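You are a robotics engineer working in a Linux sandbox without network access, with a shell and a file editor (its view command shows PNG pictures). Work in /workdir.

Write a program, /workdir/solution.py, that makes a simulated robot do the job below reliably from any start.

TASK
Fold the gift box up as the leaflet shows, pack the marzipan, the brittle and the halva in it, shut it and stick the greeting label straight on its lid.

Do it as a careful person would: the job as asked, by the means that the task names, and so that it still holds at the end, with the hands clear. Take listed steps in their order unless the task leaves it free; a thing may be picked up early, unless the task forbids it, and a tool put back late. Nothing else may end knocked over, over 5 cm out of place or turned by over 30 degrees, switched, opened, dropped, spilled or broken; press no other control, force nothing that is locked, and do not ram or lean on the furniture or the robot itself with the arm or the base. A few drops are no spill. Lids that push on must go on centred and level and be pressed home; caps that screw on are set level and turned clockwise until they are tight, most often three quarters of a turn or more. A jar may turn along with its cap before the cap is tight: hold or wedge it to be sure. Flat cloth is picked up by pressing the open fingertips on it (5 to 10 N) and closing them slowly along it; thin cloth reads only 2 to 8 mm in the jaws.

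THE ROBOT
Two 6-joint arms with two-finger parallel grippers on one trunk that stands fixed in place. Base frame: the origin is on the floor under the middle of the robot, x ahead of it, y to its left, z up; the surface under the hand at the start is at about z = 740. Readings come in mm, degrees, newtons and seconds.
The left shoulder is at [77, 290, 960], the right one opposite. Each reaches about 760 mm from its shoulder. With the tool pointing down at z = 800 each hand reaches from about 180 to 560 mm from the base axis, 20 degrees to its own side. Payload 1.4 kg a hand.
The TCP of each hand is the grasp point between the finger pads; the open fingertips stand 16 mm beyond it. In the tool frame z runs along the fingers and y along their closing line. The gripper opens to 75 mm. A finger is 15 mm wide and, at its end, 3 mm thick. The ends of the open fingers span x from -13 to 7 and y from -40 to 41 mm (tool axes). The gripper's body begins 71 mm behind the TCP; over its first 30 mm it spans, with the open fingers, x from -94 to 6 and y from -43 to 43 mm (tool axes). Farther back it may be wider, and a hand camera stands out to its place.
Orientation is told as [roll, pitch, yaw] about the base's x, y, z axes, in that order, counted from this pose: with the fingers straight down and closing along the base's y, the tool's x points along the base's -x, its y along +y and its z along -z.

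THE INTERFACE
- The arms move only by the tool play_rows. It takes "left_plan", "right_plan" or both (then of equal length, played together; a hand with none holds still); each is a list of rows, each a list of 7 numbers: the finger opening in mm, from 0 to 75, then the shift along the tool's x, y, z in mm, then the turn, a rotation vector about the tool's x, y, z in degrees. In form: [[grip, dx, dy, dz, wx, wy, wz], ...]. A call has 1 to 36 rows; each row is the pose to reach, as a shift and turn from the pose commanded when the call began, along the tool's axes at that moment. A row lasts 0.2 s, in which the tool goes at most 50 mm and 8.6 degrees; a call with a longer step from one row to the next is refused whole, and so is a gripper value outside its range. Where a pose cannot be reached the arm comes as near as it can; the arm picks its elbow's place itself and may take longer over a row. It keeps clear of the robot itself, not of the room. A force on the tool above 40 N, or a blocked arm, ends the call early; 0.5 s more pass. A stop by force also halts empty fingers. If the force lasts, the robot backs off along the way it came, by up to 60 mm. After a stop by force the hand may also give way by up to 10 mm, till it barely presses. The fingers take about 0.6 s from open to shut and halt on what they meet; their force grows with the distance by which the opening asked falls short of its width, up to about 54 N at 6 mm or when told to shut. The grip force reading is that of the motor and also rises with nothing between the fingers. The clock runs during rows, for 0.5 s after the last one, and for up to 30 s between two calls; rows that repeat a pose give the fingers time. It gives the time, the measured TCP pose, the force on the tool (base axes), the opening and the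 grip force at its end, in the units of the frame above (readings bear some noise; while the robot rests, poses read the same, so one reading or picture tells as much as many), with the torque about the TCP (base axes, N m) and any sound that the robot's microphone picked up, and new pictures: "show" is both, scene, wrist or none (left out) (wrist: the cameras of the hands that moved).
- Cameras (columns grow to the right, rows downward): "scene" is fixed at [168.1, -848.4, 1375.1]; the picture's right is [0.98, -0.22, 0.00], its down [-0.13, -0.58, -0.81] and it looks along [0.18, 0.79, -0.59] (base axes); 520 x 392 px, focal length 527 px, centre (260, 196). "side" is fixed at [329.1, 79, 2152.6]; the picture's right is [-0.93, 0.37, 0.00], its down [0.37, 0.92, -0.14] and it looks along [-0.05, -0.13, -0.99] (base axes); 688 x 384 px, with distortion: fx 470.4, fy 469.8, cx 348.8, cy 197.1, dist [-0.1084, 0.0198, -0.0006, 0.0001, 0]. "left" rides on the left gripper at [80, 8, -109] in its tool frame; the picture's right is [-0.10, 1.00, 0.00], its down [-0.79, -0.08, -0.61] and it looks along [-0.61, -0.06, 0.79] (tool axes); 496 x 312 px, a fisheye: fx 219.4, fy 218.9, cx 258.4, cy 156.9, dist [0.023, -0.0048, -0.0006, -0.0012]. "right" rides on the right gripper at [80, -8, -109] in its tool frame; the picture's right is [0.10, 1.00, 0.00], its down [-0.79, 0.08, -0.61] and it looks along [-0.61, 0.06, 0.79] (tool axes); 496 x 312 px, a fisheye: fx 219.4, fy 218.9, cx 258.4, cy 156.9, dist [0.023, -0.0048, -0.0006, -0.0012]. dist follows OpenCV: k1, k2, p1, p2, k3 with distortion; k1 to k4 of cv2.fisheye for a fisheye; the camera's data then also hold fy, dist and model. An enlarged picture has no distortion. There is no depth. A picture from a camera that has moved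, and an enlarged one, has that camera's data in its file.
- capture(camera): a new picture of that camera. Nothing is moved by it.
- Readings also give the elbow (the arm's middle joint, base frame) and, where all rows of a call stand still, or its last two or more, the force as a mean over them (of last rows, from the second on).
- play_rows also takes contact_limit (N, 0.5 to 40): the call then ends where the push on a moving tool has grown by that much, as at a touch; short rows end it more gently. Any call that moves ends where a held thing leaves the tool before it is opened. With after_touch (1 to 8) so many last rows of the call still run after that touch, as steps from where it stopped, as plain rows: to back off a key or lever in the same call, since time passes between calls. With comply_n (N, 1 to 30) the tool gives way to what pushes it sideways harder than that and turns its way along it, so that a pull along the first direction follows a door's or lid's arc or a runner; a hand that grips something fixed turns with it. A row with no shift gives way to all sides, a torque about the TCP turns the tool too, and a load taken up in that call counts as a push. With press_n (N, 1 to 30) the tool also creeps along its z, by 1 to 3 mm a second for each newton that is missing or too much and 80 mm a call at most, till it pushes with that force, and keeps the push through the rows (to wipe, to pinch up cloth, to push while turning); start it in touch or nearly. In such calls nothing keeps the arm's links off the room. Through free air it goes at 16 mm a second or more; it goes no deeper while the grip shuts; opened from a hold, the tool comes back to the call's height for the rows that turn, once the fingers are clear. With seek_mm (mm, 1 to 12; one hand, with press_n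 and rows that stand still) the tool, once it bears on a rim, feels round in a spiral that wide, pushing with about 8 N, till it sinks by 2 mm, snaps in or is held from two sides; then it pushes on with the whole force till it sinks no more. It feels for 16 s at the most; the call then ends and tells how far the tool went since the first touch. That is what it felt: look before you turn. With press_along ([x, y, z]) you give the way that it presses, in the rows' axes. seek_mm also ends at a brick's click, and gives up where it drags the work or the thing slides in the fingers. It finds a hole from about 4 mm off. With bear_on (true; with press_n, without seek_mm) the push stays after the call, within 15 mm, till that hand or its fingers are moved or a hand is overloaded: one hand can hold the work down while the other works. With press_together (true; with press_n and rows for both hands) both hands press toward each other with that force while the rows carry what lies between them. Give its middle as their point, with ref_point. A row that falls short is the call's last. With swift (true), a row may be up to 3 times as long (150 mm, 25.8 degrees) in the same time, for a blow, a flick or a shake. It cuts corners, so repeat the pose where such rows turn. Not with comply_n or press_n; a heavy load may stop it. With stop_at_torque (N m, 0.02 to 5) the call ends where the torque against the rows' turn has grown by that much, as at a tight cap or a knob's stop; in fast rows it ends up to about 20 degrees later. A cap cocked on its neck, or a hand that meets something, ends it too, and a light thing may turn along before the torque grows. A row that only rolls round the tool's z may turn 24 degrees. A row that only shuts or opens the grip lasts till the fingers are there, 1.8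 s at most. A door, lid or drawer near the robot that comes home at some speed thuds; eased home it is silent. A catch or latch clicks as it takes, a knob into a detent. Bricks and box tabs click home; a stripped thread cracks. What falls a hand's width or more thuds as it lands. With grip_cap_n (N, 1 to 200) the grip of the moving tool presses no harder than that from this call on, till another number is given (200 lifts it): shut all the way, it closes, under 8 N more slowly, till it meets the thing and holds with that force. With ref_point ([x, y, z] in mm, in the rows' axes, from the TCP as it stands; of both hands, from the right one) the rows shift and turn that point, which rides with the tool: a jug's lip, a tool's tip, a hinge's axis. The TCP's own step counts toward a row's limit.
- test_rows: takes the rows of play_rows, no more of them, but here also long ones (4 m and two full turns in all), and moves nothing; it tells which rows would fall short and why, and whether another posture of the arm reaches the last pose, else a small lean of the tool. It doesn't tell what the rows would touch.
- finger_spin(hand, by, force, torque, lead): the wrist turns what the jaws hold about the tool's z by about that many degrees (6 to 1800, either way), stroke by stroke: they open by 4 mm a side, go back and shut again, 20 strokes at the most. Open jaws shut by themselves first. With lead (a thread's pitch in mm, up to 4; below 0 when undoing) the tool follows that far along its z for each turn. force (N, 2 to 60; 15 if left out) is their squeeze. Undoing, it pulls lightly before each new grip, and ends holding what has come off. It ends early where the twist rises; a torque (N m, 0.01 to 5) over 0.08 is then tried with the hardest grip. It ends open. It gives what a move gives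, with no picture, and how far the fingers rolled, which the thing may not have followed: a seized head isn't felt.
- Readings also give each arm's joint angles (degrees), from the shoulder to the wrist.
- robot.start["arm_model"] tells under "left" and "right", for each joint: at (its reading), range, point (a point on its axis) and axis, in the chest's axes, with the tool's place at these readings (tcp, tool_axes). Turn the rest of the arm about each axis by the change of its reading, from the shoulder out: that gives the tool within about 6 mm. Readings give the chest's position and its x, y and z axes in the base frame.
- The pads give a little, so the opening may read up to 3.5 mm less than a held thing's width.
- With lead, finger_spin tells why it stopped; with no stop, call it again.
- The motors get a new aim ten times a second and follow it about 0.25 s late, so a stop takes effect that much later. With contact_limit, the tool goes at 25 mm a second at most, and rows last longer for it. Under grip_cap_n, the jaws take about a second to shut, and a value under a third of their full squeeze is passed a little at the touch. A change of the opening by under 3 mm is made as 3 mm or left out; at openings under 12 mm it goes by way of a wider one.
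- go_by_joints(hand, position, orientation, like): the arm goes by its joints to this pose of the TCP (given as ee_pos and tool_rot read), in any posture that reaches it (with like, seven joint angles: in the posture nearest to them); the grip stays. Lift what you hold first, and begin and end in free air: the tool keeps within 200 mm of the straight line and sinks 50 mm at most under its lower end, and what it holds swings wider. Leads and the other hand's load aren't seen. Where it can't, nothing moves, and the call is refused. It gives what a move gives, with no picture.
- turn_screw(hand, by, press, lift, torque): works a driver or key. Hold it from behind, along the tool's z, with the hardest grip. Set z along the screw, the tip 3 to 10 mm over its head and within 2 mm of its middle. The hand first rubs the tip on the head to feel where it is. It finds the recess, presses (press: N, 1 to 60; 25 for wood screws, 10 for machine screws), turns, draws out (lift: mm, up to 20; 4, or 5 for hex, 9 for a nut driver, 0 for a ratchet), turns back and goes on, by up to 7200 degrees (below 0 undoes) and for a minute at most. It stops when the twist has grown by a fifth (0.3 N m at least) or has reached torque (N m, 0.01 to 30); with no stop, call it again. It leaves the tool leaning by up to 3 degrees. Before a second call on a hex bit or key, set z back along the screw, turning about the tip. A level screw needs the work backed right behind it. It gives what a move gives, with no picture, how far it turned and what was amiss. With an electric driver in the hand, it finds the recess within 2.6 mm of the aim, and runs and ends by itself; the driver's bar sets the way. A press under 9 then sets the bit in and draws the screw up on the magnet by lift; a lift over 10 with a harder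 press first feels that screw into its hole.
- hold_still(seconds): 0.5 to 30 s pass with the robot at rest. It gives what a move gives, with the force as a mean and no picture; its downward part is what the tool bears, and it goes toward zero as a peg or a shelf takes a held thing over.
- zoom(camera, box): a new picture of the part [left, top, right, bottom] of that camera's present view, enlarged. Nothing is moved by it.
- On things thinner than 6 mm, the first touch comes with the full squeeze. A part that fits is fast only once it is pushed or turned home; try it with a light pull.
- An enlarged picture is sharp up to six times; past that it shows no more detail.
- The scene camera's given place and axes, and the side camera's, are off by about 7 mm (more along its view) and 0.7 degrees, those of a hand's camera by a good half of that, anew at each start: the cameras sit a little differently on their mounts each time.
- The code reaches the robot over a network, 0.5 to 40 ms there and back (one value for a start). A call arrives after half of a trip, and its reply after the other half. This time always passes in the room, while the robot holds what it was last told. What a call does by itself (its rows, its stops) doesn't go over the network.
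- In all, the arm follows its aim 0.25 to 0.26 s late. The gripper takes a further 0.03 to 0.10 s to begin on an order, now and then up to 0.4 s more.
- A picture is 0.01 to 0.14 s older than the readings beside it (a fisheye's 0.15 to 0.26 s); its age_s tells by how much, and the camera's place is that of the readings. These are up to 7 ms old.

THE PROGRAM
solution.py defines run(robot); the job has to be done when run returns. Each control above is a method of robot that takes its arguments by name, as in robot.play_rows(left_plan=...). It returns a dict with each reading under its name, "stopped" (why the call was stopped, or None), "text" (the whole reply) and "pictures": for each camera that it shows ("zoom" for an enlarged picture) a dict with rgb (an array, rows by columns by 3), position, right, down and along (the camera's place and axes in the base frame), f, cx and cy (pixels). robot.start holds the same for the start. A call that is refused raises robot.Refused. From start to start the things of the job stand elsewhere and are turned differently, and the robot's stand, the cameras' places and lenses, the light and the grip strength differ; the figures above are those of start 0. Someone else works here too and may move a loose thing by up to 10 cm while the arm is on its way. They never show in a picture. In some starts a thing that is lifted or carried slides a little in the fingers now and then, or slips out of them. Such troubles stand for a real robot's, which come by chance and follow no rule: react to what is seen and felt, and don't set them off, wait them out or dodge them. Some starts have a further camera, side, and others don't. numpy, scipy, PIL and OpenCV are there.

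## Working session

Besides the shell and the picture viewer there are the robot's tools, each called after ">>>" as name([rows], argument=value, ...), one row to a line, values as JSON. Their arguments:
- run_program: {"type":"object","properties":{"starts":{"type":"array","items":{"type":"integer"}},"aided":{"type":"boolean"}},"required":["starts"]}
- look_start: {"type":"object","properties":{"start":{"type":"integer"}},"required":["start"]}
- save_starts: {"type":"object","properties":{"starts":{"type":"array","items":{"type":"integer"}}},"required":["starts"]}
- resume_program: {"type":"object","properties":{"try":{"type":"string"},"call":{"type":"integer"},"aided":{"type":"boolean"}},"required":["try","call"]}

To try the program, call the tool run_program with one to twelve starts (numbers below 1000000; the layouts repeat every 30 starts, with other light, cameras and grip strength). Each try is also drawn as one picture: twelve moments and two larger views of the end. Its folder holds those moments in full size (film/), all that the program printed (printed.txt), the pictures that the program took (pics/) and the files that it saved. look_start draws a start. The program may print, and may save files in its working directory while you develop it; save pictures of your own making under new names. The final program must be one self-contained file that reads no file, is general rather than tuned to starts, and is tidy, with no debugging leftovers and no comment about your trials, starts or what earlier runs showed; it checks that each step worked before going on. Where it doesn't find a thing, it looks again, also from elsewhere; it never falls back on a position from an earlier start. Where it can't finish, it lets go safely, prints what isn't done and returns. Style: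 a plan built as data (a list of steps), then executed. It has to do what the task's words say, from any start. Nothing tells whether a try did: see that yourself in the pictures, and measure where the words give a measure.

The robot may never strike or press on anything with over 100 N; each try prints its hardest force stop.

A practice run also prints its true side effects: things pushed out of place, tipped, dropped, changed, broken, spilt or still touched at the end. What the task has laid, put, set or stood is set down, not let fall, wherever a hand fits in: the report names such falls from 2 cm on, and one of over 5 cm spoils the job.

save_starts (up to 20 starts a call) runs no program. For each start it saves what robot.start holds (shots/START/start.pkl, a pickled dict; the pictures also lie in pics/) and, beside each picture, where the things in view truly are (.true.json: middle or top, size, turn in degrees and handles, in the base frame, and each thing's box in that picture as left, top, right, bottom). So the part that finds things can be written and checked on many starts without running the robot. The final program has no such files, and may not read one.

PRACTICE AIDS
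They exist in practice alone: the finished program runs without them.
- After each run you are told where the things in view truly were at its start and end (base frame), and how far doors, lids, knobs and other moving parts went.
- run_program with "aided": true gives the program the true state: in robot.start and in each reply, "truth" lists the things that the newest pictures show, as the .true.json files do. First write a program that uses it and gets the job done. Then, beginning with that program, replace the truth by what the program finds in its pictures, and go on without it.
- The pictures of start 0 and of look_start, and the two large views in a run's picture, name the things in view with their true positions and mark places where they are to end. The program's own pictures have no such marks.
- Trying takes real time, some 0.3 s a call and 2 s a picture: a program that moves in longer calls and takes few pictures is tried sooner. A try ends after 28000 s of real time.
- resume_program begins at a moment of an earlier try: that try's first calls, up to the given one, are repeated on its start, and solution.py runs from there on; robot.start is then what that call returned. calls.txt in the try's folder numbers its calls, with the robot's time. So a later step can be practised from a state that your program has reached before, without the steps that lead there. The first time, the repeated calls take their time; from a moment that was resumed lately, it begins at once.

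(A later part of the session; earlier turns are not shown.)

```bash
cd /workdir; cat dev/side.py dev/pack.py dev/lid.py dev/steps.py dev/drv.py dev/bars.py
```

```text
ROOT=(YTOP+YIN)/2
def side_angles(h,outer,fold):
    top=np.interp(fold,(0,65,90),(0,25,90)); return {'outer'+LR[h]:outer,'top'+LR[h]:top,'inner'+LR[h]:2*fold-top}
def on_flap(h,outer,fold,r=42,off=0):
    """Distance from the middle and height of a spot on the outside of a side flap's inner wall, r from its crease."""
    p=tf(frames(side_angles(h,outer,fold))['inner'+LR[h]],[0,S[h]*(YIN+r),-HALF_T-off])
    return abs(p[1]),p[2]
class Sides(Fold):
    def flap(s,h): return s.ang['outer'+LR[h]],(s.ang['top'+LR[h]]+s.ang['inner'+LR[h]])/2
    def lift_side(s,h):
        """Prises up a side flap's edge, then takes hold of it and raises the flap, while the other hand pins the base."""
        gap=40; n=LR[h]
        if h in s.holding: s.let_go(h); s.home(h)
        if OTHER[h] not in s.holding: s.hold(OTHER[h],(-7,-S[h]*42),Rz(-S[h]*12)@hand(OTHER[h],26,0,90),16,56)
        def pad(u,z,f=0,fz=0,lean=14,pitch=0,gap=gap): return at([-8,S[h]*u,z],hand(h,lean,pitch),[1,S[h]*gap/2,15]),gap,[0,-S[h]*f,-fz]
        s.aim(gap,**{h:[pad(240,110)[0],pad(240,30)[0]]})
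        s.follow({h:[pad(240,12),pad(240,-1.5),pad(240,-1.5,0,4)]},hold=1); floor=max(-3,tf(inv(s.frame[h])@s.arm[h].pose(),[1,S[h]*gap/2,15])[2])
        if floor>8: raise Trouble('the finger does not get down beside the flap')
        way=[pad(ROOT+r,floor+z,f,fz) for r,z,f,fz in prising(63.7,0,7,68)]
        s.follow({h:way+[pad(ROOT+18,42,1,0,10,-12),pad(ROOT+6,42,1,0,6,-24),pad(ROOT-8,40,1,0,0,-25,30)]},mm=6); s.wait(2)
        def grip(outer,gap=0): return pad(YW+68*sincos(outer)[1]+2+gap/4,68*sincos(outer)[0]+34,0,0,0,-25,gap)
        s.follow({h:[grip(0,14),grip(0)]},hold=2,kw=dict(grip_cap_n=20)); s.gripping('the side flap',h)
        s.follow({h:[grip(a) for a in (15,30,45,60,75,90)]}); s.wait(3)
        s.follow({h:[grip(70),grip(52),grip(52,36),grip(52,36),(up(grip(52,36)[0],55),36),pad(205,135,0,0,10,-25,20)]},mm=18,kw=dict(grip_cap_n=200))
        s.ang.update(side_angles(h,42,15))
    def hold_side_wall(s,h):
        """Takes the box by a finished side wall and holds it down on the table."""
        T=at([-12,S[h]*95,30],hand(h,0,-27)); s.aim(40,**{h:[up(T,110),up(T,60)]})
        s.follow({h:[(T,40),(T,0)]},hold=2,kw=dict(grip_cap_n=30)); s.gripping('the side wall',h)
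        s.follow({h:[(T,0,[0,0,-13])]},hold=1); s.holding.add(h)
    def hold_back_wall(s,h):
        """Takes this side's back ear and sets it down on the base, so that the back wall stands upright."""
        def grip(wall): return frames({'back':wall})['back']@inv(frames({'back':90})['back'])@at([20,S[h]*97,20],hand(h,0,-36))
        s.let_go(h); first=grip(s.ang['back']); s.aim(40,**{h:[back_off(first,110),back_off(first,65)]})
        s.follow({h:[(first,40),(first,0)]},hold=2,kw=dict(grip_cap_n=25)); s.gripping('the ear',h)
        s.follow({h:[(grip(80),0),(grip(90),0),(grip(90),0,[0,0,-7])]},hold=1); s.holding.add(h); s.ang['back']=90
    def jaws(s,h,upper,lower,force=(0,0),x=-4):
        """A waypoint with the two fingertips at these places (distance from the middle, height), pushing inward and down."""
        out,rise=lower[0]-upper[0],upper[1]-lower[1]; gap=np.hypot(out,rise)
        return at([x,S[h]*upper[0],upper[1]],hand(h,np.degrees(np.arctan2(rise,out)),-27),[1,-S[h]*gap/2,15]),gap,[0,-S[h]*force[0],-force[1]]
    def roll_side(s,h):
        """Stands a side's outer wall up with the lower finger, and folds the inner wall over the ears with the upper."""
        def cradle(outer,fold,height,off=0):
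            upper=on_flap(h,outer,fold,42,off); return s.jaws(h,upper,(max(YW+4,upper[0]+40),height))
        way=[s.jaws(h,*k) for k in (((208,130),(222,127)),((208,70),(222,67)),((180,72),(200,62)),((150,78),(184,52)))]
        way+=[cradle(*k) for k in ((56,28,50),(72,28,46),(86,28,43))]
        way+=[s.jaws(h,*k) for k in (((68,80),(101,38),(0,1)),((64,64),(100,30),(0,2)),((59,46),(101,22),(0,2)),((58,30),(101,17),(0,2)),((66,17),(101,14),(0,2)),((76,13),(101,13),(0,3)))]
        T=at([-4,S[h]*95,13],hand(h,0,-27)); s.bot.heard.clear()
        s.follow({h:way},mm=7); s.follow({h:[(T,16,[0,0,-3]),(T,0,[0,0,-3])]},hold=6); s.wait(2); print(s.arm[h].gap)
        if not 6<s.arm[h].gap<13: raise Trouble('the side wall is not folded over the ears')
        s.ang.update({'outer'+LR[h]:90,'top'+LR[h]:87,'inner'+LR[h]:92,'earF'+LR[h]:90,'earB'+LR[h]:90})
    def lock_side(s,h):
        """Unless the tabs have clicked, the other hand stops the inner wall at its foot, and this one presses them into their slots."""
        o=OTHER[h]; T=s.arm[h].goal
        if s.bot.heard.count('click')>1:
            s.holding.add(h); s.let_go(h); s.let_go(o); s.ang.update(front=88,back=88); s.survey(); return
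        s.move(mm=8,hold=3,**{h:[(T,16),(T,16),(up(T,24),16),(up(T,24),0)]}); s.let_go(o); s.holding={h}; s.ang.update({'top'+LR[h]:65,'inner'+LR[h]:115})
        def stop(u,z,f=0,gap=12,x=-20): return at([x,S[h]*(u-8),z-9],hand(o,50,-17),[1,-S[h]*gap/2,15]),gap,[0,S[h]*f/10,-f]
        def top(u,z,gap=0,f=0): return at([-4,S[h]*u,z],hand(h,0,-27)),gap,[0,0,-f]
        s.aim(12,**{o:[stop(-60,140,x=-55)[0],stop(30,85)[0],stop(50,45)[0]]})
        s.follow({o:[stop(72,18),stop(87,15),stop(87,11),stop(87,11,10)]},mm=6,hold=2); s.holding={o}
        s.follow({h:[top(98,44,18),top(98,44,18),top(98,80,18),top(97,82)]},hold=2,kw=dict(grip_cap_n=200))
        s.follow({o:[stop(87,11,10,21)]},hold=2); s.look(h,must=False)
        s.follow({h:[top(93.5,67),top(93.5,67,0,4)]},mm=5,hold=1)
        for f,gap in ((14,25),(17,29),(20,33),(22,37)):
            s.follow({h:[top(93.5,65,0,f)]},hold=2); s.follow({o:[stop(87,11,10,gap)]},hold=3)
            if s.bot.heard.count('click')>1: break
        s.wait(.5); s.holding=set()
        s.follow({h:[top(93.5,66),top(93.5,90),top(150,150)],o:[stop(87,11,0,gap),stop(70,22),stop(30,85),stop(-60,140,x=-55)]},mm=15)
        if 'click' not in s.bot.heard: raise Trouble('the tabs did not click')
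        s.ang.update({'top'+LR[h]:87,'inner'+LR[h]:92,'front':88,'back':88}); s.survey()
SLOT=dict(halva=(50,-13),marzipan=(-2,0),brittle=(-52,13))
class Pack(Sides):
    def spot(s,name):
        """Looks for a sweet with the left hand's camera, first where it was last seen. Returns how far it is from there."""
        v=s.view('left'); old=s.sweets[name]; T,share,shown=fit_block(v,name,old,(12,12,5,.01,.01,10))
        if share*shown<.6:
            T,score=find_block(v,name,BOARD_Z-3,(old[0,3]-180,old[0,3]+180),(old[1,3]-180,old[1,3]+180))
            if score<.4: return np.inf
            T,share,shown=fit_block(v,name,T,(12,12,5,.01,.01,10)); T=T@planar(0,0,180*(T[:3,0]@old[:3,0]<0))
            if share*shown<.5: return np.inf
        print('   spot',name,f'{share:.2f} {shown:.2f}',ints(T[:3,3]-old[:3,3]))
        s.sweets[name]=T; return np.linalg.norm(T[:2,3]-old[:2,3])+np.linalg.norm(logR(T[:3,:3]@old[:3,:3].T))
    def sweet_grip(s,name):
        """The best way for the left hand to take a sweet by its long sides, in the sweet's frame."""
        options=[]
        for turn in (0,180):
            for pitch in (-32,-22,-42):
                for lean in (0,-7,7,-13,13):
                    G=planar(0,0,turn)@at([-4,0,3.5+abs(lean)*.35],hand('left',lean,pitch)); T=s.sweets[name]@G
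                    miss=max(s.posture('left',up(T,z))[1] for z in (0,60))
                    cost=abs(lean)+abs(pitch+32)*.8+miss*25+3*max(0,25-s.room([up(T,40)],60)[0])+.4*max(0,170-tf(T,[100,0,-120])[0])
                    options.append((cost,len(options),G))
                    if miss<.5: break
        return min(options)[2]
    def shut(s,h,force):
        """Closes the jaws with no more than this force, and waits till they have come to rest."""
        s.move(hold=2,kw=dict(grip_cap_n=force),**{h:(s.arm[h].goal,0)})
        for _ in range(8):
            gap=s.arm[h].gap; s.bot.take(s.robot.hold_still(seconds=.5))
            if gap-s.arm[h].gap<.4: break
    def trimmed(s,h,T):
        """The pose to ask for so as to get to T, given how the hand now lies off its aim."""
        return T_(np.eye(3),-np.clip(s.bot.err(h),-7,7))@T
    def pick(s,name):
        """Takes a sweet off its board. Returns its pose in the tool's frame."""
        h='left'; length,width,height=SIZE[name]; gap=min(OPEN,width+28)
        for _ in range(4):
            G=s.sweet_grip(name); s.travel(h,up(s.sweets[name]@G,80),gap); off=s.spot(name)
            s.expect(off<np.inf,'the %s is not where it was'%name)
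            if off>40: continue
            s.move(mm=15,hold=2,**{h:up(s.sweets[name]@G,38)})
            if s.spot(name)<10: break
        T=s.trimmed(h,s.sweets[name]@G); s.move(mm=10,hold=1,**{h:[up(T,20),(T,gap),(T,width+14)]}); s.shut(h,5); print('   gap',s.arm[h].gap)
        s.expect(abs(s.arm[h].gap-width)<5,'the %s is not in the jaws'%name)
        held=inv(s.arm[h].pose())@s.sweets.pop(name); held[1,3]=0; s.bot.carrying=True
        s.move(mm=12,**{h:up(T,35)})
        return held
    def pack(s,name):
        h='left'; length,width,height=SIZE[name]; y,lean=SLOT[name]; held=s.pick(name)
        if name=='marzipan': y=(s.packed['halva']-SIZE['halva'][1]/2+s.packed['brittle']+SIZE['brittle'][1]/2)/2
        def seat(held):
            R=hand(h,lean,-32); foot=tf(T_(R,[0,0,0])@held,corners((-length/2,-width/2,0),(length/2,width/2,0)))
            T=T_(R,[5,y,HALF_T]-np.r_[foot.mean(0)[:2],foot[:,2].min()]); T[0,3]-=max(0,tf(T,TIP)[0]-4)
            return T
        s.travel(h,s.frame[h]@planar(-25,0,0,100)@seat(held),0,[slab(held,length,width)],mm=25); s.look(h)
        s.expect(abs(s.arm[h].gap-width)<5,'the %s has slipped out'%name)
        T,share,shown=fit_block(s.view(h),name,s.arm[h].pose()@held,(4,1,3,.5,4,2),(10,6,4,3)); print('   in hand',f'{share:.2f}',ints((inv(s.arm[h].pose()@held)@T)[:3,3]),ints(logR((inv(s.arm[h].pose()@held)@T)[:3,:3])))
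        if share>.55: held=inv(s.arm[h].pose())@T
        T=s.frame[h]@seat(held); s.move(mm=12,hold=2,**{h:[up(T,95),up(T,70)]}); T=s.trimmed(h,T)
        s.move(mm=12,**{h:[up(T,60),up(T,14)]}); s.move(mm=5,hold=2,**{h:(T,0,[0,0,-1])}); s.bot.carrying=False; s.wait(.5)
        s.packed[name]=(inv(s.frame[h])@s.arm[h].pose()@held)[1,3]; opened=s.arm[h].gap+8
        s.move(hold=3,kw=dict(grip_cap_n=200),**{h:(T,opened)}); s.move(mm=15,hold=2,**{h:[back_off(T,25),up(back_off(T,60),50)]}); s.view(h)
        t=s.robot.things[name]; D=inv(s.true_B())@planar(*t['centre'][:2],t['yaw'],t['centre'][2]); print('   lies',ints([*D[:3,3],yaw_of(D),t['tilt'],s.packed[name]]))
WING_KEYS=[(0,45,0,0),(45,48,-6,0),(95,48,-26,0),(160,42,-52,0)]
class Lid(Pack):
    def tuck_grip(s,h,out=50,depth=38,**ang):
        """The tool's pose (box frame) with the tuck flap between the pads, the tips this deep below its edge."""
        return frames({**s.ang,**ang})['tuck']@at([300.6-depth,S[h]*out,0],Ry(90)@hand(h,15,0,90))
    def leave_tuck(s,h):
        if h in s.holding:
            s.holding.remove(h); s.follow({h:[(s.tuck_grip(h),44)]*3+[(s.tuck_grip(h,160,25),44)]},mm=20,kw=dict(grip_cap_n=200))
    def hold_tuck(s,h):
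        """Takes the upright lid by its tuck flap."""
        s.leave_tuck(OTHER[h]); s.travel(OTHER[h],s.home_pose(OTHER[h]),0); s.travel(h,s.frame[h]@s.tuck_grip(h,150,25),44); s.look(h,scan=dict(lid=(-3,25)))
        s.follow({h:[(s.tuck_grip(h),44),(s.tuck_grip(h),0)]},mm=15,hold=2,kw=dict(grip_cap_n=30)); s.gripping('the tuck flap',h)
        s.ang['lid']=0; s.follow({h:[(s.tuck_grip(h),0,[0,0,-3])]}); s.holding.add(h)
    def crease_wing(s,h):
        """Swings a wing of the lid far in, so that it stays square to the lid."""
        wing='wing'+LR[h]; spot=(XL+78,S[h]*(YWING+40)); way=s.stroke(h,wing,[(s.ang[wing]-20,45,0,0)]+WING_KEYS[1:],spot)
        s.travel(h,s.frame[h]@at((30,S[h]*190,140),hand(h,45,-8)),0); s.look(h,must=False)
        s.follow({h:[(at((82,S[h]*170,143),hand(h,45,0)),0)]+way}); s.wait(7)
        leave=s.stroke(h,wing,[WING_KEYS[3],WING_KEYS[2],(62,*WING_KEYS[2][1:])],spot)
        s.follow({h:[w[:2] for w in leave]+[(back_off(leave[-1][0],70),0)]},mm=18)
        s.ang[wing]=85; s.look(h,scan={wing:(0,110)},must=False)
    def fold_tuck(s,h):
        s.travel(OTHER[h],s.home_pose(OTHER[h]),0)
        s.follow({h:[(s.tuck_grip(h,tuck=a),0) for a in range(0,86,12)]},hold=1); s.wait(4)
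        s.follow({h:[(s.tuck_grip(h,tuck=a),0) for a in (70,55,42)]}); s.ang['tuck']=42
        s.leave_tuck(h); s.wait(1); s.look(h,scan=dict(tuck=(0,80),lid=(-3,30)),must=False)
    def shut_lid(s,h):
        """Pinches the tuck flap toward the lid, swings the lid down till the flap is inside the front wall, and presses it home."""
        def pinch(lid,tuck,r,pitch,spare=0):
            F=frames(dict(back=90,lid=lid,tuck=tuck)); front=tf(F['tuck'],[XT+r,S[h]*15,-HALF_T]); R=hand(h,0,pitch,90)
            gap=(tf(inv(F['lid']),front)[2]+HALF_T)/abs(R[:,1]@F['lid'][:3,2])+spare
            return at(front,R,[1,np.sign(-R[0,1])*gap/2,15]),gap,3*(tuck>50)*R[:,2]
        def press(lid,pitch,gap,force=0):
            R=hand(h,0,pitch,90)
            return at(tf(frames(dict(back=90,lid=lid))['lid'],[XT-40,S[h]*15,-HALF_T]),R,[1,np.sign(R[0,1])*gap/2,15]),gap,[0,0,-force]
        s.park(OTHER[h]); first=pinch(0,s.ang['tuck']-22,36,-10,14); s.travel(h,s.frame[h]@planar(0,S[h]*40,0,8)@first[0],first[1]); s.look(h,must=False)
        s.follow({h:[first]+[pinch(*k) for k in ((0,60,42,-6,6),(3,90,44,-2,2),(6,126,44,0))]},mm=8,hold=1); s.wait(6)
        s.follow({h:[pinch(*k) for k in ((18,126,44,-4),(32,126,44,-10),(46,126,44,-18),(60,126,44,-26),(70,126,42,-32))]},mm=8,hold=1); s.wait(.5)
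        s.follow({h:[press(72,-28,38,2),press(73,-14,50,2),press(74,0,62,2),press(82,0,62,2),press(90,0,62,2),press(90,0,62,9)]},mm=6,hold=3); s.wait(6)
        s.follow({h:[press(90,0,62),(up(press(90,0,62)[0],90),62)]},mm=10); s.wait(3)
class Job(Lid):
    def choose_place(s):
        T=s.robot.things; left=min(T[n]['centre'][1] for n in ('marzipan','brittle','halva'))-70; right=T['greeting label']['centre'][1]+70
        s.place=planar(415,np.clip((left+right)/2+10,-90,60),0,CARD_Z)
STEPS=[('find_blank',),('calibrate',),('choose_place',),('prise_back_ears',),('raise_back',),('crease_back',),('lift_front',),('crease_front',),
 ('crease_ear','right','F'),('crease_ear','right','B'),('crease_ear','left','F'),('crease_ear','left','B'),
 ('slide_box','right',370,420),('lift_side','right'),('hold_back_wall','left'),('roll_side','right'),('lock_side','right'),('hold_side_wall','right'),('lift_side','left'),('roll_side','left'),('lock_side','left'),
 ('park','right'),('pack','halva'),('pack','brittle'),('pack','marzipan'),
 ('hold_tuck','left'),('crease_wing','right'),('hold_tuck','right'),('crease_wing','left'),('fold_tuck','right'),('shut_lid','right')]
def ints(v): return ','.join(f'{x:.0f}' for x in v)
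SHORT={'front wall':'front','back wall':'back','lid':'lid','tuck flap':'tuck'}
for s_,n_ in (('left','L'),('right','R')):
    SHORT.update({s_+' outer wall':'outer'+n_,s_+' wall top':'top'+n_,s_+' inner wall':'inner'+n_,s_+' front ear':'earF'+n_,s_+' back ear':'earB'+n_,s_+' lid wing':'wing'+n_})
class Rec:
    def __init__(s,robot,n):
        s._r=robot; s.start=robot.start; s.Refused=robot.Refused; s.n=n; s.things={}; s.fresh={}; s.eat(robot.start)
    def eat(s,r):
        for t in r.get('truth',[]):
            s.things[t['name']]=t
            if 'now' in t and t['name'][9:] in SHORT: s.fresh[SHORT[t['name'][9:]]]=t['now']
    def __getattr__(s,n):
        def f(**k):
            if n=='play_rows': s.fresh={}
            r=getattr(s._r,n)(**k); s.n+=1; s.eat(r)
            if 'heard' in r: print('   HEARD',s.n,repr(r['heard']))
            return r
        return f
class Dev(Job):
    def true_things(s):
        T=s.robot.things; L=T['greeting label']; sw=[T[n] for n in ('marzipan','brittle','halva')]; c=np.mean([t['centre'] for t in sw],0); ax=np.array(sw[0]['centre'])-sw[2]['centre']
        s.label=planar(*L['centre'][:2],L['yaw']+90,815); s.board=planar(*c[:2],np.degrees(np.arctan2(ax[1],ax[0])),748)
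        s.sweets={t['name']:planar(*t['centre'][:2],t['yaw'],748) for t in sw}
    def view(s,camera):
        v=super().view(camera); s.views.append((s.step,camera,v.p,v.C,{h:(a.pose(),a.gap) for h,a in s.arm.items()},dict(s.robot.things))); return v
    def true_B(s):
        t=s.robot.things['gift box']; return planar(*t['centre'][:2],t['yaw']+90,CARD_Z)
    def seen(s,hs,f):
        r=s.robot; D=inv(s.true_B())@f.B if r.things else np.eye(4); bad=[f'{n}={f.ang[n]:.0f}({a:.0f})' for n,a in r.fresh.items() if abs(a-f.ang[n])>5]
        if bad or not f.sound() or f.share<.75 or np.linalg.norm(D[:2,3])>9 or VERBOSE:
            print(f'  look#{len(s.log)}',''.join(h[0] for h in hs),f.count,f'{f.share:.2f} d{ints([*D[:2,3],yaw_of(D)])}',*bad,*[ints(e[:3]) for e in f.errors if VERBOSE])
        s.log.append(dict(step=s.step,views=[(v.p,v.C,v.pivot,v.error) for v in f.views],hs=hs,hands={h:(a.pose(),a.gap) for h,a in s.arm.items()},B0=s.B,ang0=dict(s.ang),B=f.B,ang=dict(f.ang),shifts=f.shifts,true=dict(r.fresh),trueB=s.true_B() if r.things else None))
    def peek(s,name='',cam='scene',size=210,at=(10,0,60)):
        p=s.cams.get(cam) or s.robot.capture(camera=cam)['pictures'][cam]; s.cams[cam]=p
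        m=tf(s.B,at); u=project(p,m); w=size*p['f']/np.linalg.norm(m-p['position']); hh,ww=p['rgb'].shape[:2]
        r=s.robot.zoom(camera=cam,box=[int(v) for v in (max(0,u[0]-w),max(0,u[1]-w*.7),min(ww,u[0]+w),min(hh,u[1]+w*.7))])
        s.peeks.append((f'{s.step} {name}',r['pictures']['zoom']['rgb']))
    def state(s,names=None): return ' '.join(f'{n}={a:.0f}' for n,a in s.ang.items() if abs(a)>9 and n not in s.robot.fresh and names is None).upper()+' '+ ' '.join(f'{n}={a:.0f}' for n,a in sorted(s.robot.fresh.items()) if (abs(a)>4 if names is None else n in names))
    def follow(s,ways,**k):
        n=max(map(len,ways.values()))
        if not TRACE or n<=TRACE[0] or not s.step.startswith(TSTEP): return super().follow(ways,**k)
        for i in range(0,n,TRACE[0]):
            r=super().follow({h:w[i:i+TRACE[0]] or w[-1:] for h,w in ways.items()},**k); [s.robot.capture(camera=c) for c in list(s.cams)+list(ways)]
            print('   ',i,ints([*s.true_B()[:2,3],yaw_of(s.true_B()),s.robot.things['gift box']['tilt']]),s.state(TRACE[1:]).split('  ')[-1],*[f'{ints(tf(inv(s.frame[h])@s.arm[h].pose(),TIP))} e{ints(s.frame[h][:3,:3].T@s.bot.err(h))}' for h in ways])
            if TPEEK: s.peek(str(i),**TPEEK)
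        return r
    def wait(s,seconds):
        super().wait(seconds)
        if PEEK: s.peek('wait',**WPEEK); [s.robot.capture(camera=c) for c in WCAM]; [s.robot.capture(camera=c) for c in s.cams]; print('   held',ints([*s.true_B()[:2,3],yaw_of(s.true_B())]) if s.robot.things else '',s.state(WATCH),*[f'e{ints(s.bot.err(h))}' for h in H])
def drive(robot,steps,resume=None):
    """steps: names of Dev methods with arguments; resume: (run, index of the last step done)"""
    if resume:
        d=pickle.load(open(f'/workdir/runs/{resume[0]}/state{resume[1]}.pkl','rb')); s=Dev.__new__(Dev); s.robot=Rec(robot,d.pop('n')); s.robot.things=d.pop('things')
        s.bot=Bot.__new__(Bot); s.bot.robot=s.robot; s.bot.r=robot.start; s.bot.heard=[]; s.arm=s.bot.arm={}
        for h,v in d.pop('arm').items():
            a=s.arm[h]=Arm.__new__(Arm); a.__dict__.update(v); a.K=Kin.__new__(Kin); a.K.__dict__.update(v['K'])
        s.__dict__.update(d); s.ang.update(FIX)
        if not hasattr(s,'label'): s.true_things()
        if not hasattr(s,'packed'): s.packed={}
    else: s=Dev(Rec(robot,0)); s.cams={c:p for c,p in robot.start['pictures'].items() if c not in H}
    s.log=[]; s.peeks=[]; s.views=[]; trail=[]; play=s.bot.play
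    def logged(ways,**k):
        trail.extend((s.step,h,s.B,w[0],w[1],dict(s.ang),s.frame[h],s.robot.n,[(ways[g][min(i,len(ways[g])-1)][:2] if g in ways else (a.goal,a.grip)) for g,a in s.arm.items() if g!=h][0]) for h,v in ways.items() for i,w in enumerate(v)); return play(ways,**k)
    s.bot.play=logged
    try:
        for i,(name,*args) in enumerate(steps):
            if resume and i<=resume[1]: continue
            s.step=f'{i}{name}'; getattr(s,name)(*args); t=s.robot.things.get('gift box')
            print(i,name,*args,'@',s.robot.n,ints([*t['centre'][:2],t['yaw']+90,t['tilt']]) if t else '',s.state())
            d={k:v for k,v in s.__dict__.items() if k not in ('robot','bot','arm','log','peeks','views')}
            pickle.dump({**d,'n':s.robot.n,'things':s.robot.things,'arm':{h:a.__dict__|{'K':a.K.__dict__} for h,a in s.arm.items()}},open(f'state{i}.pkl','wb'))
    except Trouble as e: print('TROUBLE',s.step,e); s.peek('trouble')
    finally: pickle.dump((s.log,s.peeks),open('log.pkl','wb')); pickle.dump(s.views,open('views.pkl','wb')); pickle.dump(trail,open('trail.pkl','wb'))
WATCH=None; WPEEK={}; WCAM=(); VERBOSE=0; PEEK=1; FIX={}; TRACE=None; TPEEK=None; TSTEP=""
SIZE=dict(marzipan=(100,32,18),brittle=(75,42,17),halva=(60,46,18),label=(85,60,.2))
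BOARD_Z=748.; LABEL_Z=815.
def colour_of(v,name):
    """How much each pixel looks like this thing, from 0 to 1."""
    r,g,b=np.log(v.smooth+6).transpose(2,0,1); red,blue=r-g,b-g
    fit=dict(halva=(blue-red-.05)/.3,marzipan=np.minimum(red+blue-.08,red-.15)/.3,brittle=np.minimum(red-blue-.8,.45-red-blue)/.35)[name]
    return np.clip(fit,0,1)
def cuboid_edges(size):
    """Points on the edges of a block that stands on the origin, each with the normals of its two faces."""
    rows=[]; half=np.array(size)/2
    for along,a,b in (np.roll(np.eye(3),k,0) for k in range(3)):
        for n,m in ((a,b),(a,-b),(-a,b),(-a,-b)):
            rows+=[((n+m+t*along)*half+[0,0,half[2]],n,m,along) for t in np.linspace(-.85,.85,int(half@along/2))]
    return np.array(rows).transpose(1,0,2)
def fit_block(v,name,T,spread=(12,12,.01,.01,.01,10),reaches=(14,8,4,3)):
    """Moves a block onto its outline in the picture. Returns its pose, the share of the outline that fits, and the share in view."""
    P,A,B,D=cuboid_edges(SIZE[name]); colour=colour_of(v,name); x=np.zeros(6)
    for reach in reaches:
        G=T@delta(x); sight=tf(inv(G),v.eye)-P; rim=((sight*A).sum(1)>0)!=((sight*B).sum(1)>0)
        u=v.px(tf(G,P)); n=(v.px(tf(G,P+D))-u)[:,::-1]*[1,-1]; n/=np.linalg.norm(n,axis=1)[:,None]+1e-9
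        n*=np.sign(((v.px(tf(G,P+A+B))-u)*n).sum(1))[:,None]; use=rim&(sample(v.free,u[:,None])[:,0]>.99)
        if use.sum()<12: return G,0,0
        t=np.arange(-reach-3,reach+3.1,.5); line=u[use,None]+t[None,:,None]*n[use,None]; c,rgb=(np.nan_to_num(sample(m,line)) for m in (colour,v.smooth))
        step=np.linalg.norm(rgb[:,4:-8]-rgb[:,8:-4],axis=2); step/=np.linalg.norm(rgb[:,2:-10]+rgb[:,10:-2],axis=2)/2+20
        inside=np.clip(2*(np.max([c[:,:-12],c[:,2:-10],c[:,4:-8]],0)-c[:,12:]),0,1)
        off,top=peak(5*step*inside*np.exp(-.5*(t[6:-6]/reach)**2),t[6:-6]); goal=u[use]+off[:,None]*n[use]
        x,r,_=robust_fit(lambda x:((v.px(tf(T@delta(x),P[use]))-goal)*n[use]).sum(1)*(top>.15),x,max(.7,reach/4),2,2/np.array(spread))
    return T@delta(x),np.mean((top>.15)&(np.abs(r)<1.5)),use.sum()/rim.sum()
def find_block(v,name,z,x=(150,800),y=(-150,620)):
    """The likeliest pose of a thing that lies at this height, and how well it fits."""
    length,width,height=SIZE[name]; grid=np.stack(np.meshgrid(np.arange(*x,2.),np.arange(*y,2.),z+height),-1)[:,:,0]
    ahead=(grid-v.eye)@v.C[:3,2]>.2*np.linalg.norm(grid-v.eye,axis=2)
    mask=(np.nan_to_num(sample(colour_of(v,name)*v.free,v.px(grid)))*ahead>.45).astype(np.uint8); found=[(None,0)]
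    for outline in cv2.findContours(cv2.morphologyEx(mask,cv2.MORPH_CLOSE,np.ones((7,7))),cv2.RETR_EXTERNAL,cv2.CHAIN_APPROX_SIMPLE)[0]:
        centre,(a,b),turn=cv2.minAreaRect(outline*2)
        if .4<a*b/length/width<3:
            for yaw in (turn,turn+90):
                T,share,shown=fit_block(v,name,planar(centre[0]+x[0],centre[1]+y[0],yaw,z),(25,25,.01,.01,.01,20),(20,14,8,4,3)); found.append((T,share*shown))
    return max(found,key=lambda f:f[1])
```

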